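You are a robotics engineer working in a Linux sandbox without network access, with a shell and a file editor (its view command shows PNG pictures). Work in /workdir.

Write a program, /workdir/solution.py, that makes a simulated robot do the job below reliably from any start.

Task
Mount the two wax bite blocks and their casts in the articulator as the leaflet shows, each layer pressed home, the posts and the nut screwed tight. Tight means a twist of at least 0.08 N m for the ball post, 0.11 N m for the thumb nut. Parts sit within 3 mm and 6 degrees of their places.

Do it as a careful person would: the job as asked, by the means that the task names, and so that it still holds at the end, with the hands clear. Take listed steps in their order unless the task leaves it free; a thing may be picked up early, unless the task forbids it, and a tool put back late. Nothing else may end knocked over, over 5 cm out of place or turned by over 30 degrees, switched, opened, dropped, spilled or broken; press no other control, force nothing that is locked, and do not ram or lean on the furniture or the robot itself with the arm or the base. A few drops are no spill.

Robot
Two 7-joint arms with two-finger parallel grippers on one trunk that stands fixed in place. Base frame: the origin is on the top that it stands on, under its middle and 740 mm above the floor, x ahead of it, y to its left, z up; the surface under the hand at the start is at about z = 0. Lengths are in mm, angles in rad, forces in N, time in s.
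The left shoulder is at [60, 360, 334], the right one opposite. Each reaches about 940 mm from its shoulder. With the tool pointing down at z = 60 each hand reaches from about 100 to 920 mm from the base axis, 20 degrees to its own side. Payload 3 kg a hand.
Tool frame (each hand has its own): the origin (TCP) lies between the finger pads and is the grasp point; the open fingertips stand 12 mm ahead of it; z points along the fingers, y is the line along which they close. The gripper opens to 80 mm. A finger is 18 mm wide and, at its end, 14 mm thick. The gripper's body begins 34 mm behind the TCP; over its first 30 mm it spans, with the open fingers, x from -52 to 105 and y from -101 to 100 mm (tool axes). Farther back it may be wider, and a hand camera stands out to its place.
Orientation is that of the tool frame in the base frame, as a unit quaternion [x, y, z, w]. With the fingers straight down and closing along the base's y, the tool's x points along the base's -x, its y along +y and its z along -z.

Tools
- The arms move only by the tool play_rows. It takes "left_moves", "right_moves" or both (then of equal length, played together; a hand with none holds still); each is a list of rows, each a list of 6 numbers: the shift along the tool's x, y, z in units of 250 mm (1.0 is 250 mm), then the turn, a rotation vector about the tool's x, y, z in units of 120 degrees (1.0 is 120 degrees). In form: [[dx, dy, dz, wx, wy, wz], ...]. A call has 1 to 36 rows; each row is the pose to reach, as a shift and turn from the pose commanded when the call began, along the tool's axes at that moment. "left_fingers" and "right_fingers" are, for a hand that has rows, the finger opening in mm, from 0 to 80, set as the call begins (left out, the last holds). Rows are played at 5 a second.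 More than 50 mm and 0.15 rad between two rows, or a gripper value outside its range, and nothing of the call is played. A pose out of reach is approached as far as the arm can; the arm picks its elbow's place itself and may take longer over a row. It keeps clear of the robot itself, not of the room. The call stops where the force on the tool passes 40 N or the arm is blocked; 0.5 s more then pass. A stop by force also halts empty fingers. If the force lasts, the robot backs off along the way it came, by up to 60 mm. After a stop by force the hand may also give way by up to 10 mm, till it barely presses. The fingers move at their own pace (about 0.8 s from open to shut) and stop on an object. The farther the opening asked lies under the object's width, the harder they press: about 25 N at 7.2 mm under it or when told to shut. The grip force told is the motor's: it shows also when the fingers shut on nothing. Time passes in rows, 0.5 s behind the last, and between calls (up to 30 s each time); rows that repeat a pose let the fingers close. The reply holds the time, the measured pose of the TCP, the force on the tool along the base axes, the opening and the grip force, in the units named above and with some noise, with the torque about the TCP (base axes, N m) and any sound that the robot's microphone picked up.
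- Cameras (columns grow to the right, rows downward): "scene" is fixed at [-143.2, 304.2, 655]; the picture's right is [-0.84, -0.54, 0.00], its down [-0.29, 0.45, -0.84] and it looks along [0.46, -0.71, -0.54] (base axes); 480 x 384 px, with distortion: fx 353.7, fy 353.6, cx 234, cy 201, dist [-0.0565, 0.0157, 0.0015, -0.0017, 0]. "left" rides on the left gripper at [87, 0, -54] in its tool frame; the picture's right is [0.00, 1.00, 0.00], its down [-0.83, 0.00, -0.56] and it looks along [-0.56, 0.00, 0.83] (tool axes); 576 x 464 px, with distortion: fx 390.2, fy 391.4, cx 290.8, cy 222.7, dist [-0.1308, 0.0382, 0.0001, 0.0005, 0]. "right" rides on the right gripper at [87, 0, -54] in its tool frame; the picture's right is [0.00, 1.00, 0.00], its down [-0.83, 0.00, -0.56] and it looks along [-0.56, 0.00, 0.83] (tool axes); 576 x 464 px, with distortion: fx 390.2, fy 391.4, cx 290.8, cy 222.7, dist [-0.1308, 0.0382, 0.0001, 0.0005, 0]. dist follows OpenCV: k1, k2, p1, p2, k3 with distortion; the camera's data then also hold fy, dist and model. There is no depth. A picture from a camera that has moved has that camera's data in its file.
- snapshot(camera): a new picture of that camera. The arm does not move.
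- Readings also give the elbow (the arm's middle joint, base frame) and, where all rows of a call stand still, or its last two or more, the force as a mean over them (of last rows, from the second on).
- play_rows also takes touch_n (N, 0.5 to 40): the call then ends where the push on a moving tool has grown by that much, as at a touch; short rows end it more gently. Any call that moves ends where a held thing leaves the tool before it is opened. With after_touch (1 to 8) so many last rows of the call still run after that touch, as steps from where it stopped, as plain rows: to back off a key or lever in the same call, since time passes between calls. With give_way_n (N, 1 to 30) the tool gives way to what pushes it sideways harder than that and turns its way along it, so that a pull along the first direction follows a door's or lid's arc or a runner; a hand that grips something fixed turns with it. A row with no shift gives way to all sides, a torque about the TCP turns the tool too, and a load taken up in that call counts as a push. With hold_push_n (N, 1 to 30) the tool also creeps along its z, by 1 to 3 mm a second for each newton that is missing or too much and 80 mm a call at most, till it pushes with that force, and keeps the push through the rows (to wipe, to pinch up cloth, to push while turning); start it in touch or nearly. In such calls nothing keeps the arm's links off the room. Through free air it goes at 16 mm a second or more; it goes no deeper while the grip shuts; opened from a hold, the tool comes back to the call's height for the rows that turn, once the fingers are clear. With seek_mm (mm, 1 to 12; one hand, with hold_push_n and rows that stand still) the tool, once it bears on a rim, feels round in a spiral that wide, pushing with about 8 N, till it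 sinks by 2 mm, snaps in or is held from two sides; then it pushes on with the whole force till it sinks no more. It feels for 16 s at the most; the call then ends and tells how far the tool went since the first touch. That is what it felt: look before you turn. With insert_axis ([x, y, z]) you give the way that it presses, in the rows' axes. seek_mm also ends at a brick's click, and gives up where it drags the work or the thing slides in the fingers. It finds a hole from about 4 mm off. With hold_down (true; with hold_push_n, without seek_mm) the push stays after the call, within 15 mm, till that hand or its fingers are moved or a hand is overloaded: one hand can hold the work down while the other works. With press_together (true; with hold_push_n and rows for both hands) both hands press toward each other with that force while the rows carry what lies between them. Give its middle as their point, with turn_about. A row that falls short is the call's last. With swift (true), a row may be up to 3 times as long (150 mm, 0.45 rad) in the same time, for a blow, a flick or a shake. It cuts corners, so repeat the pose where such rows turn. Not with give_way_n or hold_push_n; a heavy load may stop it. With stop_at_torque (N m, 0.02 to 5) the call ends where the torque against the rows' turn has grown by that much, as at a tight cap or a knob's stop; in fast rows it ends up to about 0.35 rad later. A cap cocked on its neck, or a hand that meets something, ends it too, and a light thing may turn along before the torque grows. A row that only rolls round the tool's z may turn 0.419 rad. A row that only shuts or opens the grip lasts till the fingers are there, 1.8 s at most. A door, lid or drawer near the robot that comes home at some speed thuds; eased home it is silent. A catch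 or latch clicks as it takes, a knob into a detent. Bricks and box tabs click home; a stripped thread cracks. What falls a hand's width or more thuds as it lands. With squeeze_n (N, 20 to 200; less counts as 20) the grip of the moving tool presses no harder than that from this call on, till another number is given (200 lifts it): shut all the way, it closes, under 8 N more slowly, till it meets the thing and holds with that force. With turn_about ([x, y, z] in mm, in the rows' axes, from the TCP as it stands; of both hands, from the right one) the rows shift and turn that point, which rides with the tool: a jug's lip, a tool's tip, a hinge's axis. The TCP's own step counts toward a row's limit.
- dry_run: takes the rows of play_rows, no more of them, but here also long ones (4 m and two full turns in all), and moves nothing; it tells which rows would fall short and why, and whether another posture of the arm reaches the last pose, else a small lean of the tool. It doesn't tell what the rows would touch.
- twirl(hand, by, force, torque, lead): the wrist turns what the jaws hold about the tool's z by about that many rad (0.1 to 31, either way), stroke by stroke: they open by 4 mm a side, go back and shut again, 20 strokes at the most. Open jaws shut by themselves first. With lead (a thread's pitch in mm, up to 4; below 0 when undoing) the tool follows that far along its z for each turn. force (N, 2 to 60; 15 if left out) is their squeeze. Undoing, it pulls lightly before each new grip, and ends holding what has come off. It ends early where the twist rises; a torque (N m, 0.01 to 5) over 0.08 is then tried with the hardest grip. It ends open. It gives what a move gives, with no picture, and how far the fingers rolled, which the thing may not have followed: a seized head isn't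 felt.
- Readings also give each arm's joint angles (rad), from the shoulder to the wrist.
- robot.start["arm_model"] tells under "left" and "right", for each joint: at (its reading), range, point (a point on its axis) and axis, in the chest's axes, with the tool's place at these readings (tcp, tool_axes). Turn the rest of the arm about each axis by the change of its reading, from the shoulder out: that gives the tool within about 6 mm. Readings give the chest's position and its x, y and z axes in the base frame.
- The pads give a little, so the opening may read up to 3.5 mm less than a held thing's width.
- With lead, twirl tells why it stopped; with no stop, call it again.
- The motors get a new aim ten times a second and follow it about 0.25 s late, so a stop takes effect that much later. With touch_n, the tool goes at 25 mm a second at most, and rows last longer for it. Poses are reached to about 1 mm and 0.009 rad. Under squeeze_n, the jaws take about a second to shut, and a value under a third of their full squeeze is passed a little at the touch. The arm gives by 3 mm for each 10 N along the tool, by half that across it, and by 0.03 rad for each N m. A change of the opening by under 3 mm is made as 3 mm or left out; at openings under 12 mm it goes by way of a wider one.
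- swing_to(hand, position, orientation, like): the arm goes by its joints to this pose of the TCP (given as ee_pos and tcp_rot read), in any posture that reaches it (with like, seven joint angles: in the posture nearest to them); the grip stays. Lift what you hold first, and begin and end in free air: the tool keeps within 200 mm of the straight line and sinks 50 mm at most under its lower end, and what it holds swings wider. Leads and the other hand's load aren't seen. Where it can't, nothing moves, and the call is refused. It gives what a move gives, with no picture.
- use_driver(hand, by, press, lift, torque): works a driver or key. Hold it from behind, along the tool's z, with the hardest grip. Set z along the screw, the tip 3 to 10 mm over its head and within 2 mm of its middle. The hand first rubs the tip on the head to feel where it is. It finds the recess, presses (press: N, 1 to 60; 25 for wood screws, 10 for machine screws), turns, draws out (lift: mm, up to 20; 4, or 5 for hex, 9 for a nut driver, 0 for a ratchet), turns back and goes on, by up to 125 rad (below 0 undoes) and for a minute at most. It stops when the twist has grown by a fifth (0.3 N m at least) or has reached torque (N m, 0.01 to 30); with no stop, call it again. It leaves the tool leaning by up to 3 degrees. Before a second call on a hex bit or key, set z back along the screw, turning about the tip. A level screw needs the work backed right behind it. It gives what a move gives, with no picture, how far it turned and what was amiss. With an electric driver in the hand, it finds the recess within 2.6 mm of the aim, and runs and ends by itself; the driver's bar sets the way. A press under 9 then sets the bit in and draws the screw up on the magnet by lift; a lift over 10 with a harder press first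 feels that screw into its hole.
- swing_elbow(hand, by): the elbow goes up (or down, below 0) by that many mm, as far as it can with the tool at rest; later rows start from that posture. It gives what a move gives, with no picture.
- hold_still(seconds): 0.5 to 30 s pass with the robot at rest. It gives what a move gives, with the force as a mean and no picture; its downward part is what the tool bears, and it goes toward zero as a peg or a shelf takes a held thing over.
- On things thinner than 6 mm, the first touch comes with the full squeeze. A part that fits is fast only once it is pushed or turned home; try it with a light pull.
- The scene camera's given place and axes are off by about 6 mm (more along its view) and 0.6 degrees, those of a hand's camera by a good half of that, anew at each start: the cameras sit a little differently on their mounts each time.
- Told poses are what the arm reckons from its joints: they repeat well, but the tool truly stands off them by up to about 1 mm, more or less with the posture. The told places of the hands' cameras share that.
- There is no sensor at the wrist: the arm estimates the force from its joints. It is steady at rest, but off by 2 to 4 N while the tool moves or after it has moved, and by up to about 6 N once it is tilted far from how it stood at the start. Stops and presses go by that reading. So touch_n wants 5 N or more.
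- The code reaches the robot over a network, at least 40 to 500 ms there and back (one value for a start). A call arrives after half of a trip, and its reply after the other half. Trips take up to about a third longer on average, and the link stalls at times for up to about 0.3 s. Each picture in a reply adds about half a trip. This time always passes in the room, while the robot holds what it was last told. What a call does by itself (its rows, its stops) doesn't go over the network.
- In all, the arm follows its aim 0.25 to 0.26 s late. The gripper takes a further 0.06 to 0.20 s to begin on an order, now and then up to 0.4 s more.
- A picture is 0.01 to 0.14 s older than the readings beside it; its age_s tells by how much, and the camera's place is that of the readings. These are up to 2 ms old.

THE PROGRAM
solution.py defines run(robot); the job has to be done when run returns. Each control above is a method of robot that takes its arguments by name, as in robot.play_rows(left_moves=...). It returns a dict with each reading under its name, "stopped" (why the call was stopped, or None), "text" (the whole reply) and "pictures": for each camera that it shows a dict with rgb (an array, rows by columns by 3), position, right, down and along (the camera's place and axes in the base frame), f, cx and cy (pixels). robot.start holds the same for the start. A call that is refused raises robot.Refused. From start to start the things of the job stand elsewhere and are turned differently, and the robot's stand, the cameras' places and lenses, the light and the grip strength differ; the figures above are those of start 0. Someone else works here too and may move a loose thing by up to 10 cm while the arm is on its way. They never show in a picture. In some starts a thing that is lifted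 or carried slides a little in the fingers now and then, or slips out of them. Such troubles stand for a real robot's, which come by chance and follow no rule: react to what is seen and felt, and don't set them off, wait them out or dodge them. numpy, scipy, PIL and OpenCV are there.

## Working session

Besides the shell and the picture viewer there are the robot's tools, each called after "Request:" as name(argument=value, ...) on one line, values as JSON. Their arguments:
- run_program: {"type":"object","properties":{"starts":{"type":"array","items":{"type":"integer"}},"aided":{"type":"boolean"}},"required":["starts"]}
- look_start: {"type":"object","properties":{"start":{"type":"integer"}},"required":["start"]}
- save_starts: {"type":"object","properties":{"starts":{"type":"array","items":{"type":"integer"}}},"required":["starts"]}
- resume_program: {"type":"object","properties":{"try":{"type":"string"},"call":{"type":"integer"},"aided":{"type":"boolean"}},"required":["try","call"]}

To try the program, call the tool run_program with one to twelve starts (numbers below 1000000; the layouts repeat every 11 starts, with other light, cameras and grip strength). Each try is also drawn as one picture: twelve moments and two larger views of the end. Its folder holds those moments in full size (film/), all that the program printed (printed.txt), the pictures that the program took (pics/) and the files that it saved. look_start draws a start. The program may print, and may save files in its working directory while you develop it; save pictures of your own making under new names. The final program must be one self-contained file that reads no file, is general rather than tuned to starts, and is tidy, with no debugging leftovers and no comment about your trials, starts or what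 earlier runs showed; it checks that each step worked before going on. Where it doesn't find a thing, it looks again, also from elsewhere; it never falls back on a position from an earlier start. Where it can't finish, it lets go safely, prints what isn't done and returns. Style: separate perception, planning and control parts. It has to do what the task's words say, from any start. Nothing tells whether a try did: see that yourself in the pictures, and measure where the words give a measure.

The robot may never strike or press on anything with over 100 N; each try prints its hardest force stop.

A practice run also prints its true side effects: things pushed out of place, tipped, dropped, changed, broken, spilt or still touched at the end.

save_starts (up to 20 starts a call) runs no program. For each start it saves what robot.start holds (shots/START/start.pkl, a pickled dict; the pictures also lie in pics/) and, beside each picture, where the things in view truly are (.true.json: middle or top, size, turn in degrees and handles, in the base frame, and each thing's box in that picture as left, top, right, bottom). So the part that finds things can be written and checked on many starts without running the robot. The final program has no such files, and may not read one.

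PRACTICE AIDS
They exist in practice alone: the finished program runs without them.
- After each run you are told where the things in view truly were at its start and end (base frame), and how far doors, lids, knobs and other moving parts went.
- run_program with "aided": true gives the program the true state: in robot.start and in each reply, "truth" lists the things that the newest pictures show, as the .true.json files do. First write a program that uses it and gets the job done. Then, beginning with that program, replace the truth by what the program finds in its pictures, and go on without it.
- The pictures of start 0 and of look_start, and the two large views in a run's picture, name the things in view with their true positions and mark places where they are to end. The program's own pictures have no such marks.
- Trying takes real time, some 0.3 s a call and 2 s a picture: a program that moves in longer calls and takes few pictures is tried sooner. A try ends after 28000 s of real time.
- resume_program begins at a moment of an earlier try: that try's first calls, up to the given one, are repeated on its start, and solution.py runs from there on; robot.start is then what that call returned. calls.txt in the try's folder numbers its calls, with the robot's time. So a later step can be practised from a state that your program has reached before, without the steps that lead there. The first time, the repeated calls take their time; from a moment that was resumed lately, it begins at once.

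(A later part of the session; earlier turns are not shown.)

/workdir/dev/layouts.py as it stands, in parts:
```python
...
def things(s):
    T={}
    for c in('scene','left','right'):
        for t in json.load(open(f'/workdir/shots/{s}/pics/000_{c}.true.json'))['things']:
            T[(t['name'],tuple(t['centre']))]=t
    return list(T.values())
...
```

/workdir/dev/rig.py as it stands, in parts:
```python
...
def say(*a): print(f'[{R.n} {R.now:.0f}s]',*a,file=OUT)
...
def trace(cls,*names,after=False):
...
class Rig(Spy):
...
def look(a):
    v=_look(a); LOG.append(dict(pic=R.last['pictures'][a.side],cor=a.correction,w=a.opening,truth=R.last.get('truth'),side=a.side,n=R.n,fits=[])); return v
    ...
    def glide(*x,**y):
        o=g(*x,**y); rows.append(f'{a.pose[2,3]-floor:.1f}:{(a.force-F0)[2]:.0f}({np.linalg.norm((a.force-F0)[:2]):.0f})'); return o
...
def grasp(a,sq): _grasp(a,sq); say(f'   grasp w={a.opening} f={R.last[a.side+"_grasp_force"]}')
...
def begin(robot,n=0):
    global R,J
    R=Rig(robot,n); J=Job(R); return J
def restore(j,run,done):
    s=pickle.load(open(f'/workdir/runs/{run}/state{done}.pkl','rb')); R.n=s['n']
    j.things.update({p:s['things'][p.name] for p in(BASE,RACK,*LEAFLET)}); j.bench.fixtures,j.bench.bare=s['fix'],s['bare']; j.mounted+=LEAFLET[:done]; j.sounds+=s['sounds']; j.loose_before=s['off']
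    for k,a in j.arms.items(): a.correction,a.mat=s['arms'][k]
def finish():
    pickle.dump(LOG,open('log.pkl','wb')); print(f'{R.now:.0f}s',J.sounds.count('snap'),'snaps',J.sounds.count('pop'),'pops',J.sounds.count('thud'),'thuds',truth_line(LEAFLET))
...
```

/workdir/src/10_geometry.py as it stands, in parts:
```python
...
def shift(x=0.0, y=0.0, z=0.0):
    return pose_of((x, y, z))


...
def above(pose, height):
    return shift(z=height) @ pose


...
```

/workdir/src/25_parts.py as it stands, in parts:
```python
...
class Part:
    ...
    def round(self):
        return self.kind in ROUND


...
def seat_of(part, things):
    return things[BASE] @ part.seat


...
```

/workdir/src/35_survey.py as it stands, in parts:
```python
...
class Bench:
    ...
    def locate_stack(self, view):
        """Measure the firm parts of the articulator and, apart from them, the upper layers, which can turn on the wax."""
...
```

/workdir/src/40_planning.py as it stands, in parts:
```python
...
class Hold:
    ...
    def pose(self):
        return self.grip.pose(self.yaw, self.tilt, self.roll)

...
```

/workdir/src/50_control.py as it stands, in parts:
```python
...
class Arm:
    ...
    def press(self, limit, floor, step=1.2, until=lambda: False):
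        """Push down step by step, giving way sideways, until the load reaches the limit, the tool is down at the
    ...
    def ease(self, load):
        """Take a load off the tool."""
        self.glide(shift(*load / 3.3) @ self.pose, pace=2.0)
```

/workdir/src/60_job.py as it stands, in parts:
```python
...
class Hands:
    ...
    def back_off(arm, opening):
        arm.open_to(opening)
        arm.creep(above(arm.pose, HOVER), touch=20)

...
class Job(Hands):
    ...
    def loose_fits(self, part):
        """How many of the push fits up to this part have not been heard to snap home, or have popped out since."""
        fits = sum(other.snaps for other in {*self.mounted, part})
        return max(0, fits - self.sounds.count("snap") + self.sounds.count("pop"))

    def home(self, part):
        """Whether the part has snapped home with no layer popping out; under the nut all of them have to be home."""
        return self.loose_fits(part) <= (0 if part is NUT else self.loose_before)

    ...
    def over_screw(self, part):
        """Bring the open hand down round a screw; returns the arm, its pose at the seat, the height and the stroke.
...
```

```bash
cd /workdir; cat src/25_parts.py; cat /tmp/nut.py
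```

```text
# ----------------------------------------------------------------------------------------------
# The leaflet: what goes where, and where each part may be held
# ----------------------------------------------------------------------------------------------

@dataclass(frozen=True)
class Grip:
    """Where the pads meet a part: their middle (x, y), the height of their tips, and the turns about the
    part's z at which they may close (0 closes along y). A rough grip serves to carry but not to mount. A tilted hand
    may hold the pads so far aside, towards itself."""
    point: tuple
    turns: tuple
    width: float
    opening: float
    cost: float = 0.0
    rough: bool = False
    aside: float = 0.0
    tilts: tuple = (0, -7, -14, -20, -26, 10, 18, 26, 33, 40, 47)

    def pose(self, yaw, tilt, roll=0.0):
        """The tool in the part's frame; a positive tilt raises the camera's side of the hand."""
        reach = 9 * (np.cos(np.radians(tilt)) + abs(np.sin(np.radians(tilt))))
        middle = shift(*self.point) @ turn("z", yaw) @ shift(self.aside * np.sign(tilt), 0, reach)
        return middle @ turn("x", roll) @ turn("y", tilt) @ DOWN @ shift(z=-PAD_CENTRE)


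def both_sides(point, yaw, *rest):
    """A grip and its mirror image."""
    return tuple(Grip((side * point[0], *point[1:]), (side * yaw, side * yaw + 180), *rest) for side in (1, -1))


@dataclass(frozen=True, eq=False)
class Part:
    """The seat is the part's pose in the base's frame. From lead_in above it on, the part may meet what guides it,
    for which it has to be within its play; from caught above it on, it is safe to let go. It is lowered with the
    given force, or let go within its drop of the seat, where it settles without a side load on the wax under it.
    Then it snaps home, is screwed down its thread up to a torque, or just rests. The push is where the fingertips
    can press on it, with one of its presses after the other."""
    name: str
    kind: str
    seat: np.ndarray
    grips: tuple
    push: Grip = None
    presses: tuple = (28, 34)
    snaps: bool = True
    thread: float = 0.0
    torque: float = 0.0
    lead_in: float = 6.0
    play: float = 0.0
    caught: float = 4.0
    force: float = 20.0
    drop: float = 0.0
    squeeze: float = 200.0
    rolls: tuple = (0,)

    @property
    def mesh(self):
        return MESHES[self.kind]

    @property
    def round(self):
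        return self.kind in ROUND


WAX_FORCE, WAX_PRESSES, NUT_PRESSES = 10.0, (12,), (15, 15, 18, 15, 20, 15, 22, 18, 28, 18)
STEEP, FOR_LYING, CROSSWISE = (-20, -26, 18, 26, 33, 40, 47), (-44, -50, -57, 64, 71), (-75, -90, -105, 75, 90, 105)
ROUND = ("post", "incisal table", "thumb nut", "incisal pin")
ACROSS, ALONG, ALL_ROUND = (90, 270), (0, 180), tuple(range(0, 360, 10))
PLATE_GRIPS = (Grip((0, 0, 4), ACROSS, 69.7, 80, 0.2), Grip((0, 0, 4), ALONG, 57.6, 70),
               *both_sides((0, 0, 4), 35, 68.5, 80, 1.0), *both_sides((0, 0, 4), 60, 72, 80, 1.0),
               Grip((0, 0, 4), ACROSS, 69.7, 80, 0.9, aside=7, tilts=STEEP),
               Grip((0, 0, 4), ALONG, 57.6, 70, 0.7, aside=7, tilts=STEEP))
BASE = Part("articulator base", "base", np.eye(4), (Grip((0, -46, 3.5), ACROSS, 71, 80),))
RACK = Part("post holder", "rack", np.eye(4), ())
LEAFLET = (
    Part("white-topped plate", "white plate", shift(z=13), PLATE_GRIPS,
         Grip((0, 0, 20), ACROSS, 0, 14)),
    Part("horseshoe cast", "horseshoe cast", shift(z=33), (Grip((0, 6, 5), ACROSS, 70, 80),),
         Grip((0, 0, 27), ACROSS, 0, 28)),
    Part("horseshoe bite block", "horseshoe block", shift(0, -7.8, 54.0), both_sides((20.8, 12, 10), 75, 10, 24),
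         Grip((0, 5, 20.5), ACROSS, 0, 26), WAX_PRESSES, force=WAX_FORCE),
    Part("palate bite block", "palate block", shift(0, -7.8, 74.0),
         (Grip((0, 10, 4), ACROSS, 62, 74), Grip((0, 1, 4), ALONG, 51, 66, 0.5),
          Grip((0, 17, 7), ACROSS, 63, 76, 0.7, True), *both_sides((5.9, 8.5, 4), 124, 65, 78, 1.0, True)),
         Grip((0, 5, 20.3), ACROSS, 0, 26), WAX_PRESSES, force=WAX_FORCE, squeeze=20),
    Part("keyed cast", "keyed cast", shift(z=87.3),
         (Grip((0, 7, 8), ACROSS, 66, 78), Grip((0, -1, 8), ALONG, 58.5, 72), *both_sides((1.5, 4.5, 8), 125, 68, 80, 1.0)),
         Grip((0, 0, 21.3), ACROSS, 0, 14), WAX_PRESSES, force=4, drop=3.0),
    Part("blue-topped plate", "blue plate", shift(z=108.5), PLATE_GRIPS,
         Grip((0, 0, 20.2), ACROSS, 0, 42), (28,), caught=5.1, force=4, drop=4.6),
    *(Part(f"{name} ball post", "post", shift(*stud, 13),
           (Grip((0, 0, 79), ALL_ROUND, 18, 36), Grip((0, 0, 72), ALL_ROUND, 18, 36, 1.0, aside=3.8, tilts=FOR_LYING),
            *(Grip((0, 0, z), ALONG, 18, 32, rough=True, aside=2.2, tilts=CROSSWISE) for z in range(8, 80, 12))),
           snaps=False, thread=3, torque=0.125, lead_in=10, play=1.8, caught=7.5, force=5)
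      for name, stud in zip(("first", "second"), STUDS)),
    Part("incisal table", "incisal table", shift(*PEG, 13),
         (Grip((0, 0, 3), ALL_ROUND, 31.5, 44), Grip((0, 0, 3), ALL_ROUND, 31.5, 44, 0.3, aside=4, tilts=STEEP)),
         Grip((0, 0, 13), ALL_ROUND, 0, 0), force=28),
    Part("top arm", "top arm", shift(z=119.5), (Grip((0, 24, 10.5), ACROSS, 32, 48),),
         snaps=False, lead_in=17.5, play=2.0, force=6, rolls=(0, -7, 7)),
    Part("thumb nut", "thumb nut", shift(z=136.5), (Grip((0, 0, 5.5), ALL_ROUND, 26, 40),),
         Grip((0, 0, 14.8), ALL_ROUND, 0, 0), NUT_PRESSES,
         snaps=False, thread=5.5, torque=0.165, lead_in=10, play=1.8, caught=8.1, force=5),
    Part("incisal pin", "incisal pin", shift(*PEG, 26),
         (Grip((0, 0, 114), ALL_ROUND, 14, 34), Grip((0, 0, 109), ALL_ROUND, 14, 34, 1.0, aside=5.5, tilts=FOR_LYING),
          Grip((0, 0, 111), ALONG, 14, 28, rough=True, aside=4, tilts=CROSSWISE)),
         snaps=False, lead_in=111, play=3.5, caught=86, force=4.5),
)
TOP_PLATE, TOP_ARM, NUT, PIN = LEAFLET[5], *LEAFLET[-3:]
FIRM, ON_WAX, UPPER = (BASE, *LEAFLET[:2], *LEAFLET[6:9]), LEAFLET[2:6], LEAFLET[3:6]
ASTRIDE_TOP_ARM = Grip((0, 0, 11), ACROSS, 69.7, 80)
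RACK_HOLES = {"post": (-55, 0, 55), "incisal pin": (-55, 55)}
LYING = {"post": shift(z=9.2) @ turn("y", 90) @ shift(z=-58), "incisal pin": shift(z=4.9) @ turn("y", 87.8) @ shift(z=-63.5)}
KEY_MARKS = {"white plate": Mesh(*keys(20)), "blue plate": Mesh(*keys(20.2, [(0, 18)]))}


def fingertips(part):
    """Rough grips with the shut fingertips on top of a flat part, by which it can be dragged."""
    if part is TOP_ARM:
        middle, offsets = (0, 24, 17), ((0, 0), (0, -40), (0, -80), (0, 40), (45, 40), (-45, 40))
    elif part.push:
        middle, offsets = part.push.point, ((0, 0), (10, 0), (-10, 0), (0, 10), (0, -10))[:1 if part.round else 5]
    else:
        return []
    return [Grip(tuple(np.add(middle, (x, y, 0))), tuple(range(0, 360, 15)), 0, 0, np.sqrt(np.hypot(x, y)) / 5, True,
                 tilts=(0, -14, -26, -31, 18, 33, 47, 53)) for x, y in offsets]


def without(things, part):
    return {other: pose for other, pose in things.items() if other is not part}


def seat_of(part, things):
    return things[BASE] @ part.seat


def lies(pose):
    return lean_of(pose) > 45


def on_articulator(part, things):
    return distance(things[part], seat_of(part, things)) < 14


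def rack_holes(part, things):
    """The poses in which a post or the pin can stand in the rack."""
    return [things[RACK] @ shift(0, y, 6) for y in RACK_HOLES.get(part.kind, ())]


def rack_hole_at(part, pose, things):
    return next((hole for hole in rack_holes(part, things) if distance(hole, pose) < 15 and not lies(pose)), None)


def off_seat(part, things):
    return inverse(seat_of(part, things)) @ things[part]


def seated(part, things, rise=0.0):
    """Whether the part is in its place, or no more than so much above it."""
    off = off_seat(part, things)
    return (np.hypot(*off[:2, 3]) < 2.5 and -3 < off[2, 3] < 2.5 + rise and lean_of(off) < 4
            and (part.round or abs(yaw_of(off)) < 4))


def askew(things):
    """Whether the upper layers have slid or turned on the wax."""
    off = off_seat(TOP_PLATE, things)
    return np.hypot(*off[:2, 3]) > 1.6 or abs(yaw_of(off)) > 2.2


def before(part):
    """The base and what stands on it when it is the part's turn."""
    return [BASE, *LEAFLET[:LEAFLET.index(part)]] if part in LEAFLET else [BASE]


def assembled(part, things):
    """The things as they will stand when it is the part's turn."""
    return {**things, **{other: seat_of(other, things) for other in before(part)}}


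class Setback(Exception):
    """A step did not go as planned."""


class Blocked(Setback):
    """An arm cannot get to a pose."""


class NotFound(Setback):
    """The pictures do not show a thing."""
import re,glob,sys
for pat in sys.argv[1:]:
  for d in sorted(glob.glob(f'/workdir/runs/{pat}*')):
    C={int(c[0]):c[3] for c in (l.split() for l in open(d+'/calls.txt') if l[0].isdigit())}
    s=open(d+'/trace.txt').read()
    if '===== thumb' not in s: continue
    o=[]; tw=[]; last=None
    for l in s[s.index('===== thumb'):].splitlines():
        m=re.match(r'\[(\d+) \d+s\]\s+(.*)',l)
        if not m: continue
        n,t=int(m.group(1)),m.group(2)
        if t.startswith('====='): o.append('|'+t[6])
        if t.startswith('tighten'): o.append('T'); n0=n
        if t.startswith('straighten'): o.append('STR')
        if t.startswith('grasp') and not tw: tw=[1]; o.append('g'+t.split('f=')[1][:2])
        if 'heard' in t:
            w=''.join({'snap':'s','pop':'P','thud':'T','crack':'C'}[w] for w in re.findall('snap|pop|thud|crack',t.split('heard')[1]))
            o.append((f"{sum(C.get(k)=='twirl' for k in range(n0,n+1))}" if C.get(n)=='twirl' else '')+w)
        if 'torque asked' in t: o.append(f"={sum(C.get(k)=='twirl' for k in range(n0,n+1))}")
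        if 'passed its limit' in t: o.append('**')
        if t.startswith('press over'): f=[int(x) for x in re.findall(r':(-?\d+)\(',t)]; o.append(f'[{max(f)}]')
    print(d[-3:],' '.join(o))
```

```bash
cd /workdir; python3 /tmp/nut.py 092 097; ls runs | tail -30; for d in runs/097*; do echo $d $(grep -c . $d/calls.txt); done; grep -n "passed its limit" runs/097*/trace.txt runs/092*/trace.txt | cut -c1-260
```

```text
102 g31 [6] T P 3s P 8s 9P =28 STR T =1 [16] [15] [19] [15] [21] [16] [26] [19] PP ** [22] ss s [15] |i [0] P [5] s [15] P PPs P P [16] sss Ps s [16]
104 g36 [6] T 5P s 10P s 13P =29 STR T =1 STR T =1 STR T =1 s [14] |i [2] P [5] s [8]
105 g29 P s PPPP ssP ss [11] sPP s T =28 STR T =1 [17] [16] [18] PPs ss [3] |i [1] [5]
106 g34 [7] [6] T =28 STR T =1 P [16] ss |i [1] [6] |i
107 g29 [5] [7] T P s 28P s P =31 STR T =1 PP [16] sss |i [0] [5]
108 g42 P s [5] T P s P =29 s [14] P s [4] |i [1] P [8] s [5]
109 g34 [7] [7] [6] [6] [6] T P s P Ps =29 STR T =1 STR T =1 STR T =1 P [15] s P s P [18] s P [19] s P [15] s P Ps ss [23] P Ps s [15] |i [1] [5] |i
103 g26 [6] T =28 [16] [18] [18] [18] PPPs P sss PP ** [19] ss [16] PsP ** [21] ss |i [1] [6]
110 g39 PPP sss [7] T =28 STR T =1 Ps ** [7] s |i [0] P [6] Ps P ** [14] s P ** [12] s Ps ** [13] s |i
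111 g38 [5] T 6P s 14P =29 STR T =1 STR T =1 STR T =1 Ps s [13] |i [0] [8] |i [1] [7]
112 g31 [5] T =29 P STR |t T =1 P ss [16] |i [0] P [7] s [12]
113 g32 P [5] T =28 STR |t T =1 STR T =1 [16] [18] PP s [18] ss |i [1] P [5] |i s [14] PP ss [4] |i [2] [6]
114 g40 [7] [6] T 5P s 21P =28 P [15] s P [15] s P ss [10] |i [2] [5]
115 g30 [5] T 3P s 20P s 24P =32 STR T =1 s [14] |i [0] [6]
118 g39 [6] [7] [7] [5] P s T P s P =28 STR T =1 P Ps [15] sPs s [10] |i PPP [5] ss [4] [4] Ps [2] sP |i |i [2] [5]
083_start100
083_start101
084_start100
085_start100
086_start7
087_start7
088_start100
089_start100
090_start7
091_start100
092_start102
092_start103
092_start104
092_start105
092_start106
092_start107
092_start108
092_start109
093_start103
094_start102
095_start102
096_start103
097_start103
097_start110
097_start111
097_start112
097_start113
097_start114
097_start115
097_start118
runs/097_start103 997
runs/097_start110 827
runs/097_start111 741
runs/097_start112 716
runs/097_start113 940
runs/097_start114 810
runs/097_start115 638
runs/097_start118 886
runs/097_start103/trace.txt:379:[920 2175s]    ! heard: pop, pop | stopped in row 3 (right hand): the force on the tool passed its limit at 75 N (the readings are from after the stop); the commanded pose is now the measured one
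runs/097_start103/trace.txt:397:[957 2238s]    ! heard: pop, snap, pop | stopped in row 3 (right hand): the force on the tool passed its limit at 83 N (the readings are from after the stop); the commanded pose is now the measured one
runs/097_start110/trace.txt:355:[719 1851s]    ! heard: pop, snap | stopped in row 3 (right hand): the force on the tool passed its limit at 40 N (the readings are from after the stop); the commanded pose is now the measured one
runs/097_start110/trace.txt:386:[775 1966s]    ! heard: pop | stopped in row 3 (right hand): the force on the tool passed its limit at 66 N (the readings are from after the stop); the commanded pose is now the measured one
runs/097_start110/trace.txt:397:[792 1998s]    ! stopped in row 3 (right hand): the force on the tool passed its limit at 40 N (the readings are from after the stop); the commanded pose is now the measured one
runs/097_start110/trace.txt:407:[809 2028s]    ! heard: pop, snap | stopped in row 2 (right hand): the force on the tool passed its limit at 40 N (the readings are from after the stop); the commanded pose is now the measured one
runs/092_start102/trace.txt:405:[817 1750s]    ! heard: pop, pop | stopped in row 3 (left hand): the force on the tool passed its limit at 49 N (the readings are from after the stop); the commanded pose is now the measured one
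```

```bash
cd /workdir; sed -n 335,410p runs/097_start103/trace.txt | grep -v "fit " | cut -c1-230; echo; sed -n 335,415p runs/097_start110/trace.txt | grep -v "fit " | cut -c1-230
```

```text
[822 2013s] stack [ 0.6 -0.1  0.9 -2.   0. ] TRUE 
[822 2013s] press_home thumb nut
[822 2013s] mounted_hold thumb nut . (Grip(point=(0, 0, 14.8), turns=(0, 10, 20, 30, 40, 50, 60, 7) -> r w0 y340 t0 r0
[826 2027s] inspect thumb nut [-1.2  0.2  1.3 -2.1  0.9]
[839 2045s]    press over floor 14.8:0(0) 13.6:1(0) 12.5:-0(1) 11.3:0(1) 10.5:1(1) 9.1:2(2) 9.1:4(2) 8.9:9(3) 8.8:11(2) 8.8:13(3) 8.7:15(2) 8.7:16(1)
[842 2050s] inspect thumb nut [-1.2  0.2  1.3 -1.4  0.8]
[842 2050s] mounted_hold thumb nut . (Grip(point=(0, 0, 14.8), turns=(0, 10, 20, 30, 40, 50, 60, 7) -> r w0 y340 t0 r0
[844 2050s] inspect thumb nut [-1.2  0.2  1.3 -1.4  0.8]
[858 2075s]    press over floor 15.3:0(0) 14.2:-0(0) 12.6:-0(0) 11.5:0(1) 10.6:-0(1) 9.4:2(1) 9.4:4(2) 9.3:7(2) 9.2:9(1) 9.1:12(2) 9.1:14(3) 8.7:15(2) 8.7:18(3)
[861 2080s] inspect thumb nut [-1.   0.1  1.1 -1.3  0.9]
[861 2080s] mounted_hold thumb nut . (Grip(point=(0, 0, 14.8), turns=(0, 10, 20, 30, 40, 50, 60, 7) -> r w0 y340 t0 r0
[863 2080s] inspect thumb nut [-1.1  0.1  1.2 -1.3  0.9]
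[876 2104s]    press over floor 14.9:0(0) 14.2:0(1) 13.0:0(1) 11.5:1(1) 10.6:0(1) 9.5:1(0) 9.4:6(2) 9.3:8(1) 9.3:11(1) 9.3:13(2) 9.2:16(3) 9.1:18(2)
[879 2109s] inspect thumb nut [-1.2  0.1  1.3 -1.4  0.9]
[879 2109s] mounted_hold thumb nut . (Grip(point=(0, 0, 14.8), turns=(0, 10, 20, 30, 40, 50, 60, 7) -> r w0 y340 t0 r0
[881 2109s] inspect thumb nut [-1.1  0.1  1.3 -1.4  0.9]
[894 2133s]    press over floor 14.9:-0(1) 13.8:-0(1) 12.2:-1(1) 11.2:-2(1) 10.2:-2(1) 9.3:-0(1) 9.2:3(2) 9.2:6(3) 9.1:8(1) 9.1:11(2) 9.1:13(3) 9.0:18(2)
[897 2138s] inspect thumb nut [-1.1  0.1  1.3 -1.4  0.9]
[897 2138s] mounted_hold thumb nut . (Grip(point=(0, 0, 14.8), turns=(0, 10, 20, 30, 40, 50, 60, 7) -> r w0 y340 t0 r0
[899 2138s] inspect thumb nut [-1.2  0.1  1.4 -1.4  1. ]
[913 2166s]    ! heard: pop, pop, pop, snap
[914 2167s]    ! heard: pop
[915 2169s]    ! heard: snap, snap, snap
[920 2175s]    ! heard: pop, pop | stopped in row 3 (right hand): the force on the tool passed its limit at 75 N (the readings are from after the stop); the commanded pose is now the measured one
[920 2175s]    press over floor 14.6:-0(0) 13.6:-0(0) 12.1:-0(0) 11.0:-0(1) 10.2:-1(1) 9.3:2(1) 9.3:4(3) 9.2:6(1) 9.2:9(2) 9.2:12(3) 9.1:13(1) 9.0:18(3) 8.4:19(3) 9.4:8(4) 9.4:7(2) 9.4:9(1) 9.3:11(1) 9.4:13(1) 9.4:16(1) 8.4:2(1)
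[921 2177s]    ! heard: snap, snap
[923 2180s] inspect thumb nut [-1.1  0.3  1.  -1.   0.9]
[923 2180s] mounted_hold thumb nut . (Grip(point=(0, 0, 14.8), turns=(0, 10, 20, 30, 40, 50, 60, 7) -> r w0 y340 t0 r0
[925 2180s] inspect thumb nut [-1.2  0.4  1.1 -1.   1. ]
[937 2204s]    press over floor 14.8:0(1) 13.8:1(0) 12.5:0(0) 11.5:0(0) 10.1:0(0) 9.6:1(1) 9.6:6(2) 9.5:8(1) 9.5:10(1) 9.5:13(2) 9.5:16(3)
[940 2209s] inspect thumb nut [-1.3  0.5  1.3 -1.   1.1]
[940 2209s] mounted_hold thumb nut . (Grip(point=(0, 0, 14.8), turns=(0, 10, 20, 30, 40, 50, 60, 7) -> r w0 y340 t0 r0
[942 2209s] inspect thumb nut [-1.3  0.5  1.2 -1.   1. ]
[957 2238s]    ! heard: pop, snap, pop | stopped in row 3 (right hand): the force on the tool passed its limit at 83 N (the readings are from after the stop); the commanded pose is now the measured one
[957 2238s]    press over floor 14.8:-0(0) 13.8:-1(1) 12.8:-0(1) 11.3:0(2) 10.4:-0(2) 9.5:-0(2) 9.4:5(3) 9.4:7(2) 9.4:9(3) 9.4:12(3) 9.4:14(1) 9.4:19(3) 9.4:21(1) 8.6:1(1)
[958 2240s]    ! heard: snap, snap
[960 2243s] inspect thumb nut [-1.3  0.5  1.2 -1.2  1. ]
[960 2243s] TRUE  loose 0
[960 2243s] ===== incisal pin
[960 2243s] towards_mounting incisal pin . -> <incisal pin 0.4 r w14 y230 t18 r0 > r w14 y70 t18 r0 @[ 333.  -463.6   26.6  -92.8    0. ]>
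[960 2243s] take incisal pin r w14 y230 t18 r0
[967 2272s]    grasp w=12.9 f=25.8
[971 2279s] put_on r w14 y70 t18 r0

[694 1787s] stack [-0.5 -0.4 -0.6 -0.4  0. ] TRUE 
[694 1787s] tighten thumb nut
[694 1787s] turning thumb nut . -> (r w26 y210 t0 r0, 80)
[699 1797s] stack [-1.3  0.2 -0.6 -0.1  0. ] TRUE 
[703 1818s]    ! fingers rolled: 0.733 | strokes: 2 | stopped: the twist at the wrist rose to the torque asked for
[705 1822s] inspect thumb nut [-0.4 -0.4  1.   0.4  0.4]
[705 1822s] stack [-1.4  0.1 -1.  -1.4  0. ] TRUE 
[705 1822s] press_home thumb nut
[705 1822s] mounted_hold thumb nut . (Grip(point=(0, 0, 14.8), turns=(0, 10, 20, 30, 40, 50, 60, 7) -> r w0 y170 t0 r0
[709 1834s] inspect thumb nut [-0.5 -0.6  0.8  0.7  0.5]
[719 1851s]    ! heard: pop, snap | stopped in row 3 (right hand): the force on the tool passed its limit at 40 N (the readings are from after the stop); the commanded pose is now the measured one
[719 1851s]    press over floor 14.7:-1(2) 13.8:0(3) 12.2:-0(2) 11.2:-1(3) 10.2:-0(2) 10.1:2(2) 10.0:6(4) 10.0:7(2) 10.2:1(3)
[720 1853s]    ! heard: snap
[722 1856s] inspect thumb nut [-0.2 -0.5  1.   0.5  0.3]
[722 1856s] TRUE  loose 0
[722 1856s] ===== incisal pin
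[722 1856s] towards_mounting incisal pin . -> <incisal pin 0.4 r w14 y220 t18 r0 > r w14 y70 t18 r0 @[ 338.1 -454.1   26.1  -92.8    0. ]>
[722 1856s] take incisal pin r w14 y220 t18 r0
[729 1885s]    grasp w=12.5 f=40.1
[733 1893s] put_on r w14 y70 t18 r0
[747 1912s]    press over floor 7.9:-0(0) 6.8:-1(2) 5.8:-0(0) 4.5:0(1) 2.7:-0(1) 1.7:-0(1) 0.7:-1(2) -0.4:0(0)
[748 1920s]    ! heard: pop
[754 1928s]    press over floor 6.0:0(1) 4.7:1(1) 3.6:1(1) 2.1:0(2) 2.1:3(1) 2.1:6(1)
[755 1929s] lower [ 337.9 -454.4  155.1  -26.7  161.8] -> -0.94
[758 1934s] inspect incisal pin [  -0.6    1.8   -2.4 -149.4    0.4]
[758 1934s] press_home thumb nut
[758 1934s] mounted_hold thumb nut . (Grip(point=(0, 0, 14.8), turns=(0, 10, 20, 30, 40, 50, 60, 7) -> r w0 y170 t0 r0
[762 1945s] inspect thumb nut [-0.1 -0.6  1.1  0.1  0.6]
[774 1964s]    ! heard: pop, snap
[775 1966s]    ! heard: pop | stopped in row 3 (right hand): the force on the tool passed its limit at 66 N (the readings are from after the stop); the commanded pose is now the measured one
[775 1966s]    press over floor 14.8:0(1) 13.6:1(2) 12.0:0(0) 11.2:-1(0) 10.1:-0(1) 9.6:4(2) 9.6:6(2) 9.6:6(1) 9.6:9(2) 9.6:14(4) 9.9:14(2) 9.8:0(2)
[776 1968s]    ! heard: snap
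[778 1971s] inspect thumb nut [ 0.2 -0.4  1.2 -0.2  0.4]
[778 1971s] mounted_hold thumb nut . (Grip(point=(0, 0, 14.8), turns=(0, 10, 20, 30, 40, 50, 60, 7) -> r w0 y170 t0 r0
[780 1971s] inspect thumb nut [ 0.2 -0.4  1.3 -0.2  0.3]
[791 1996s]    ! heard: pop
[792 1998s]    ! stopped in row 3 (right hand): the force on the tool passed its limit at 40 N (the readings are from after the stop); the commanded pose is now the measured one
[792 1998s]    press over floor 15.3:1(2) 13.8:0(2) 12.9:-0(2) 11.9:-1(1) 10.2:-1(1) 9.8:1(2) 9.7:5(3) 9.7:7(2) 9.7:9(2) 9.2:12(3) 9.3:-1(3)
[793 2000s]    ! heard: snap
[795 2003s] inspect thumb nut [ 0.4 -0.5  1.4 -0.3  0.3]
[795 2003s] mounted_hold thumb nut . (Grip(point=(0, 0, 14.8), turns=(0, 10, 20, 30, 40, 50, 60, 7) -> r w0 y170 t0 r0
[797 2003s] inspect thumb nut [ 0.5 -0.4  1.5 -0.3  0.3]
[809 2028s]    ! heard: pop, snap | stopped in row 2 (right hand): the force on the tool passed its limit at 40 N (the readings are from after the stop); the commanded pose is now the measured one
[809 2028s]    press over floor 14.6:0(0) 13.8:0(2) 12.6:0(1) 11.8:1(1) 10.2:1(1) 9.4:1(1) 9.3:6(1) 9.3:8(1) 9.3:11(1) 9.3:13(2) 9.3:0(2)
[810 2030s]    ! heard: snap
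[812 2033s] inspect thumb nut [ 0.2 -0.1  1.3 -0.2  0.3]
[812 2033s] SETBACK the incisal pin is not down on its seat
[812 2033s] come_clear
[812 2033s] survey (white-topped plate, horseshoe cast, horseshoe bite block, palate bite block, keyed cast, blue-topped plate, first ball post, second ball post, incisal table, top arm, thumb nut)
```

```bash
cd /workdir; cat dev/build.sh; cat dev/core.py | head -20; cat > solution.py <<'EOF'
import sys,re; sys.path.insert(0,'/workdir/dev')
import rig
from rig import *
RUN,CALL='097_start103',822
def heard_until(run,call):
    o=[]
    for l in open(f'/workdir/runs/{run}/trace.txt'):
        m=re.match(r'\[(\d+) ',l)
        if m and int(m.group(1))<=call and 'heard' in l: o+=re.findall('snap|pop',l.split('heard')[1].split('|')[0])
    return o
def grip_press(j,force,centre):
    arm,tool,height,_=j.over_screw(NUT)
    if not centre:
        pass
    arm.glide(above(arm.pose,2.5),rest=2)
    F0=arm.force
    arm.grasp(20)
    rig.say('   grip load',arm.force-F0)
    load=arm.press(force,arm.pose[2,3]-5,until=lambda:j.home(NUT))
    a=j.loose_fits(NUT)
    arm.ease(load)
    b=j.loose_fits(NUT)
    j.back_off(arm,40)
    j.bench.locate_stack(arm.look())
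    print('press',force,'load',load.round(0),'loose',a,b,j.loose_fits(NUT))
def pop(j,d):
    arm,tool,height,_=j.over_screw(NUT)
    arm.grasp(20); p=arm.pose
    for k in range(1,6):
        arm.glide(shift(*np.multiply(d,k))@p,pace=1,rest=2)
        if j.loose_fits(NUT): break
    arm.glide(p,pace=1,rest=2)
    j.back_off(arm,40); j.bench.locate_stack(arm.look())
    print('popped by',np.multiply(d,k),'loose',j.loose_fits(NUT))
def run(robot):
    j=begin(robot); restore(j,RUN,10); rig.R.n=CALL
    j.sounds[:]=heard_until(RUN,CALL); j.things[NUT]=seat_of(NUT,j.things)
    print('loose',j.loose_fits(NUT))
    try:
        for d in ((1,0),(0,1),(-1,0),(0,-1),(.7,.7),None):
            for force in (15,18,22,26,18):
                if j.home(NUT): break
                grip_press(j,force,True)
            if d: pop(j,d)
    except Exception: print(traceback.format_exc()[-600:])
    finally: finish()
EOF
sed -n 1,12p runs/097_start103/calls.txt; sed -n 820,826p runs/097_start103/calls.txt
```

```text
cd /workdir; cat src/*.py > solution.py; python -c "import ast;ast.parse(open('solution.py').read())"; wc solution.py
import glob
for _f in sorted(glob.glob('/workdir/src/*.py')):
    exec(compile(open(_f).read(),_f,'exec'))
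1 2.0 s play_rows
2 4.7 s swing_to
3 5.9 s play_rows
4 9.2 s swing_to
5 11.1 s play_rows
6 11.2 s snapshot
7 13.0 s play_rows
8 13.1 s snapshot
9 14.9 s play_rows
10 15.0 s snapshot
11 21.8 s play_rows
12 21.9 s snapshot
820 2012.6 s play_rows
821 2012.7 s snapshot
822 2024.5 s play_rows
823 2026.7 s swing_to
824 2026.8 s dry_run
825 2026.8 s snapshot
826 2030.8 s play_rows
```

Request:
resume_program(try="097_start103", call=822)

```text
start 103: the program ran to its end; ended at 2744 s after 523 calls; force stops 2, the hardest at 56 N; side effects: none; picture: runs/098_start103/film.png
truly, at the start (base frame, mm): articulator base middle [277.0, -470.0, 12.0], turned -87.0 degrees; articulator top arm middle [458.0, -461.0, 9.0], turned 0.0 degrees; incisal pin middle [285.0, -694.0, 69.0], turned -97.0 degrees; white-topped mounting plate middle [204.0, -323.0, 13.0], turned -98.0 degrees; horseshoe master cast middle [324.0, -325.0, 14.0], turned -96.0 degrees; horseshoe bite block middle [434.0, -307.0, 10.0], turned -80.0 degrees; palate bite block middle [193.0, -594.0, 10.0], turned -81.0 degrees; keyed master cast middle [312.0, -594.0, 13.0], turned -80.0 degrees; blue-topped mounting plate middle [396.0, -637.0, 19.0], turned -93.0 degrees; ball post middle [179.0, -682.0, 64.0], turned 83.0 degrees; ball post middle [233.0, -688.0, 64.0], turned 83.0 degrees; incisal table middle [258.0, -246.0, 7.0], turned 82.0 degrees; thumb nut middle [311.0, -250.0, 8.0], turned 95.0 degrees; flask lid middle [490.0, -30.0, 6.0], turned -90.0 degrees; flasking leaflet middle [642.0, 145.0, 133.0], turned -90.0 degrees; clamp spring middle [491.0, 90.0, 21.0], turned -90.0 degrees
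truly, at the end (base frame, mm): articulator base middle [394.0, -468.0, 12.0], turned -94.0 degrees; articulator top arm middle [396.0, -467.0, 128.0], turned -94.0 degrees; incisal pin middle [285.0, -694.0, 69.0], turned -97.0 degrees; white-topped mounting plate middle [398.0, -468.0, 26.0], turned -94.0 degrees; horseshoe master cast middle [397.0, -468.0, 47.0], turned -94.0 degrees; horseshoe bite block middle [392.0, -468.0, 63.0], turned -93.0 degrees; palate bite block middle [392.0, -466.0, 84.0], turned -95.0 degrees; keyed master cast middle [398.0, -467.0, 100.0], turned -97.0 degrees; blue-topped mounting plate middle [398.0, -467.0, 127.0], turned -97.0 degrees; ball post middle [459.0, -522.0, 71.0], turned -166.0 degrees; ball post middle [466.0, -423.0, 71.0], turned -104.0 degrees; incisal table middle [331.0, -464.0, 20.0], turned 9.0 degrees; thumb nut middle [398.0, -467.0, 144.0], turned -86.0 degrees; bite leaflet middle [645.0, -452.0, 133.0], turned -89.0 degrees; post holder middle [233.0, -688.0, 17.0], turned -97.0 degrees; waxed lower denture middle [341.0, -170.0, 11.0], turned -84.0 degrees
loose 1
press 15 load [-1. -0. 16.] loose 1 1 1
press 18 load [-2.  0. 18.] loose 1 1 1
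press 22 load [ 4.  3. 20.] loose 2 1 1
press 26 load [ 1.  0. 14.] loose 0 1 1
press 18 load [ 0. -2. 10.] loose 2 1 1
popped by [1 0] loose 1
press 15 load [ 1. -1.  9.] loose 2 1 1
press 18 load [-0. -2. 16.] loose 2 1 1
press 22 load [ 2. -1. 10.] loose 1 1 1
press 26 load [-0.  1.  1.] loose 1 1 1
press 18 load [ 3. -0. 12.] loose 1 2 2
popped by [0 1] loose 2
press 15 load [-3. -1. 20.] loose 2 1 1
press 18 load [-9.  2. 30.] loose 1 1 1
press 22 load [-0. -0.  2.] loose 1 1 1
press 26 load [-7. -1. 32.] loose 1 1 1
press 18 load [ 0.  0. 12.] loose 0 0 0
popped by [-2  0] loose 1
press 15 load [-2.  0. 15.] loose 1 1 1
press 18 load [ 2. -0.  8.] loose 1 1 1
press 22 load [-1.  1. 12.] loose 2 1 1
press 26 load [ 0. -3. 15.] loose 3 2 2
press 18 load [ 1.  1. 14.] loose 0 0 0
popped by [ 0 -1] loose 1
press 15 load [-0.  3. 16.] loose 1 1 1
press 18 load [ 2.  2. 19.] loose 1 1 1
press 22 load [-3. -2. 22.] loose 1 2 2
n
    grip_press(j,force,True)
    ~~~~~~~~~~^^^^^^^^^^^^^^
  File "solution.py", line 12, in grip_press
    arm,tool,height,_=j.over_screw(NUT)
                      ~~~~~~~~~~~~^^^^^
  File "/workdir/src/60_job.py", line 408, in over_screw
    hold, stroke = self.planner.turning(part, self.things)
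                   ~~~~~~~~~~~~~~~~~~~~^^^^^^^^^^^^^^^^^^^
  File "/workdir/dev/rig.py", line 24, in g
    o=f(self,*a,**k)
  File "/workdir/src/40_planning.py", line 303, in turning
    raise Setback(f"there is no room to turn the {part.name}")
core.Setback: there is no room to turn the thumb nut

2744s 43 snaps 38 pops 0 thuds
```

```bash
cd /workdir; grep -v "fit \|turning" runs/098_start103/trace.txt | cut -c1-200 | head -120
```

```text
[826 2030s] stack [ 0.7 -0.5  0.9 -1.9  0. ] TRUE 
[831 2039s]    grasp w=25.2 f=17.5
[831 2039s]    grip load [-0.5 -0.6  0. ]
[840 2050s]    press over floor 4.9:2(1) 4.6:5(2) 4.6:8(4) 4.3:10(1) 3.4:11(1) 2.7:12(0) 1.2:12(0) 1.0:12(1) 0.5:16(1)
[844 2056s] stack [ 0.4 -0.6  1.2 -2.4  0. ] TRUE 
[846 2056s] stack [ 0.5 -0.7  1.1 -2.4  0. ] TRUE 
[851 2066s]    grasp w=25.2 f=18.0
[851 2066s]    grip load [-0.6 -0.5  0.2]
[862 2079s]    press over floor 4.9:2(2) 4.7:4(2) 4.5:7(2) 4.2:9(4) 3.7:10(1) 3.1:10(1) 2.5:11(1) 1.3:11(1) 0.8:13(1) 0.5:15(1) 0.1:18(2)
[866 2085s] stack [ 0.7 -0.4  0.7 -2.2  0. ] TRUE 
[868 2085s] stack [ 0.7 -0.5  0.7 -2.1  0. ] TRUE 
[873 2096s]    grasp w=25.2 f=17.7
[873 2096s]    grip load [ 0.3 -0.8 -0.2]
[884 2109s]    ! heard: snap, pop
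[885 2110s]    ! heard: pop
[886 2111s]    ! heard: snap, pop
[886 2111s]    press over floor 5.0:3(1) 4.9:5(1) 4.9:8(3) 4.8:10(1) 4.1:10(1) 2.7:12(1) 1.5:11(1) 1.0:13(1) 0.9:14(0) 0.7:16(1) 0.4:19(1) 0.4:14(5) -1.9:20(5)
[887 2113s]    ! heard: snap
[890 2118s] stack [-1.8  0.4  0.2 -2.8  0. ] TRUE 
[892 2118s] stack [-1.8  0.4  0.3 -2.7  0. ] TRUE 
[897 2128s]    grasp w=25.2 f=17.5
[897 2128s]    grip load [0.2 0.2 0.1]
[906 2138s]    ! heard: snap
[906 2138s]    press over floor 5.0:3(1) 4.8:5(2) 4.8:7(0) 4.7:10(1) 3.8:10(1) 3.3:10(1) 2.1:11(2) 1.3:12(1) 1.3:14(1)
[907 2140s]    ! heard: pop
[910 2144s] stack [-1.7 -0.1  0.4 -3.2  0. ] TRUE 
[912 2144s] stack [-1.6 -0.1  0.3 -3.4  0. ] TRUE 
[917 2155s]    grasp w=25.2 f=18.1
[917 2155s]    grip load [0.2 0.1 0. ]
[926 2166s]    ! heard: pop
[926 2166s]    press over floor 5.0:3(1) 4.9:5(2) 4.9:8(3) 4.8:10(1) 3.6:11(1) 2.6:12(1) 1.4:12(1) 0.9:12(1) -0.1:10(3)
[927 2167s]    ! heard: snap
[930 2172s] stack [-1.5 -0.3  0.2 -3.4  0. ] TRUE 
[932 2172s] stack [-1.5 -0.2  0.2 -3.2  0. ] TRUE 
[936 2182s]    grasp w=25.2 f=17.7
[941 2188s] stack [-1.2  0.   0.1 -3.3  0. ] TRUE 
[943 2188s] stack [-1.3 -0.1  0.2 -3.3  0. ] TRUE 
[948 2199s]    grasp w=25.2 f=17.8
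[948 2199s]    grip load [ 0.  -0.1  0.1]
[957 2209s]    ! heard: pop
[957 2209s]    press over floor 5.0:3(1) 5.0:5(2) 5.0:7(1) 4.9:10(1) 3.6:11(2) 3.3:11(1) 2.1:11(2) 1.3:12(1) -0.1:9(1)
[958 2211s]    ! heard: snap, pop, snap
[959 2213s]    ! heard: snap, pop
[961 2216s] stack [-1.8 -0.2  0.4 -3.1  0. ] TRUE 
[963 2216s] stack [-1.8 -0.3  0.2 -3.1  0. ] TRUE 
[968 2226s]    grasp w=25.2 f=17.7
[968 2226s]    grip load [0.  0.1 0.1]
[977 2237s]    ! heard: pop
[978 2238s]    ! heard: snap, pop
[978 2238s]    press over floor 5.0:3(1) 5.0:5(2) 5.0:8(3) 4.9:10(1) 3.9:11(1) 2.7:11(2) 1.6:11(2) 0.8:12(2) 0.3:11(3) -0.2:16(2)
[979 2240s]    ! heard: snap
[982 2245s] stack [-1.4 -0.1  0.2 -3.4  0. ] TRUE 
[984 2245s] stack [-1.4 -0.3  0.2 -3.4  0. ] TRUE 
[989 2256s]    grasp w=25.2 f=18.4
[989 2256s]    grip load [0.  1.  3.5]
[997 2265s]    press over floor 5.0:3(1) 4.9:5(2) 4.5:7(3) 4.0:8(0) 3.1:8(0) 2.6:8(2) 1.3:9(2) -0.3:10(2)
[1001 2271s] stack [-1.3 -0.1  0.2 -3.5  0. ] TRUE 
[1003 2271s] stack [-1.3 -0.1  0.2 -3.6  0. ] TRUE 
[1008 2282s]    grasp w=25.2 f=17.5
[1008 2282s]    grip load [0.1 0.1 0.1]
[1017 2292s]    ! heard: pop
[1018 2293s]    ! heard: snap
[1019 2295s]    ! heard: pop, pop
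[1021 2297s]    ! heard: snap, snap | stopped in row 2 (right hand): the force on the tool passed its limit at 56 N (the readings are from after the stop); the commanded pose is now the measured one
[1021 2297s]    press over floor 4.9:3(1) 4.9:6(2) 4.9:8(3) 4.8:10(1) 3.7:11(1) 2.3:12(2) 2.3:12(1) 0.9:12(1) 0.2:9(1) 0.5:13(1) 0.1:18(1) 0.1:20(2) 0.6:1(1)
[1022 2298s]    ! heard: snap, pop
[1025 2302s] stack [-1.5 -0.1  0.4 -3.5  0. ] TRUE 
[1027 2302s] stack [-1.6 -0.1  0.3 -3.4  0. ] TRUE 
[1032 2313s]    grasp w=25.2 f=17.5
[1032 2313s]    grip load [-0.1 -0.2  0.1]
[1041 2323s]    press over floor 5.0:3(1) 5.0:6(2) 4.9:10(1) 4.1:10(1) 3.4:10(1) 3.0:10(2) 1.8:11(3) 0.3:11(1) -0.1:12(3)
[1042 2324s]    ! heard: pop
[1045 2329s] stack [-1.3 -0.2  0.1 -3.4  0. ] TRUE 
[1047 2329s] stack [-1.2 -0.1  0.1 -3.4  0. ] TRUE 
[1051 2339s]    grasp w=25.2 f=18.0
[1056 2346s] stack [-1.9 -0.2  0.3 -3.4  0. ] TRUE 
[1058 2346s] stack [-1.8 -0.2  0.3 -3.3  0. ] TRUE 
[1063 2356s]    grasp w=25.2 f=17.9
[1063 2356s]    grip load [0.  0.1 0.1]
[1072 2367s]    ! heard: snap
[1073 2368s]    ! heard: pop, pop
[1074 2369s]    ! heard: snap
[1074 2369s]    press over floor 5.0:3(1) 4.9:5(2) 4.9:8(3) 4.8:10(1) 4.3:10(3) 3.0:11(2) 2.0:11(1) 1.1:12(2) 0.6:13(2) 0.6:5(4) 0.2:20(3)
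[1075 2371s]    ! heard: snap
[1078 2376s] stack [-1.2  0.1  0.  -3.2  0. ] TRUE 
[1080 2376s] stack [-1.3  0.1  0.1 -3.2  0. ] TRUE 
[1085 2387s]    grasp w=25.2 f=17.7
[1085 2387s]    grip load [0.1 0.1 0.1]
[1094 2398s]    ! heard: pop, snap
[1094 2398s]    press over floor 5.0:3(1) 4.9:5(2) 4.9:8(3) 4.8:10(1) 3.9:11(1) 2.7:11(2) 1.7:12(2) 1.0:12(2) 0.0:30(10)
[1095 2399s]    ! heard: pop, snap
[1098 2404s] stack [-0.2  0.   0.2 -2.3  0. ] TRUE 
[1100 2404s] stack [-0.2  0.1  0.1 -2.4  0. ] TRUE 
[1105 2416s]    grasp w=25.2 f=17.3
[1105 2416s]    grip load [0.  0.2 0. ]
[1114 2426s]    ! heard: pop, snap | stopped in row 3 (right hand): the force on the tool passed its limit at 53 N (the readings are from after the stop); the commanded pose is now the measured one
[1114 2426s]    press over floor 4.9:3(1) 4.9:6(2) 4.9:8(3) 4.8:10(1) 3.7:10(1) 3.0:10(2) 1.7:11(3) 0.5:11(0) 0.2:2(0)
[1115 2427s]    ! heard: snap, pop
[1118 2432s] stack [-1.3 -0.3  0.2 -2.9  0. ] TRUE 
[1120 2432s] stack [-1.2 -0.2  0.2 -2.9  0. ] TRUE 
[1125 2442s]    grasp w=25.2 f=17.4
[1125 2442s]    grip load [-0.1  0.2  0. ]
[1134 2452s]    ! heard: pop, snap
[1134 2452s]    press over floor 5.0:3(1) 5.0:5(2) 4.9:7(0) 4.8:10(1) 3.9:10(1) 2.8:10(2) 1.7:11(1) 0.7:12(1) -0.1:32(7)
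[1135 2454s]    ! heard: pop, snap
[1138 2460s] stack [-0.4  0.9  0.  -2.6  0. ] TRUE 
[1140 2460s] stack [-0.5  0.8  0.1 -2.6  0. ] TRUE 
[1145 2471s]    grasp w=25.2 f=17.3
[1145 2471s]    grip load [0.1 0.2 0.1]
[1154 2482s]    ! heard: snap
[1154 2482s]    press over floor 5.0:3(1) 4.9:5(2) 4.8:7(1) 4.7:10(1) 3.4:10(1) 2.7:10(1) 1.2:11(2) 0.3:11(1) 0.3:12(0)
[1158 2488s] stack [-1.3  0.7  0.6 -2.9  0.1] TRUE 
[1160 2488s] stack [-1.3  0.7  0.6 -2.9  0.1] TRUE 
[1164 2497s]    grasp w=25.2 f=18.1
[1166 2499s]    ! heard: pop
[1170 2507s] stack [-1.   0.6  0.  -2.7  0.1] TRUE 
[1172 2507s] stack [-1.   0.6  0.2 -2.7  0.2] TRUE 
[1177 2517s]    grasp w=25.2 f=18.4
[1177 2517s]    grip load [0.  0.1 0. ]
[1186 2527s]    ! heard: pop, snap
```

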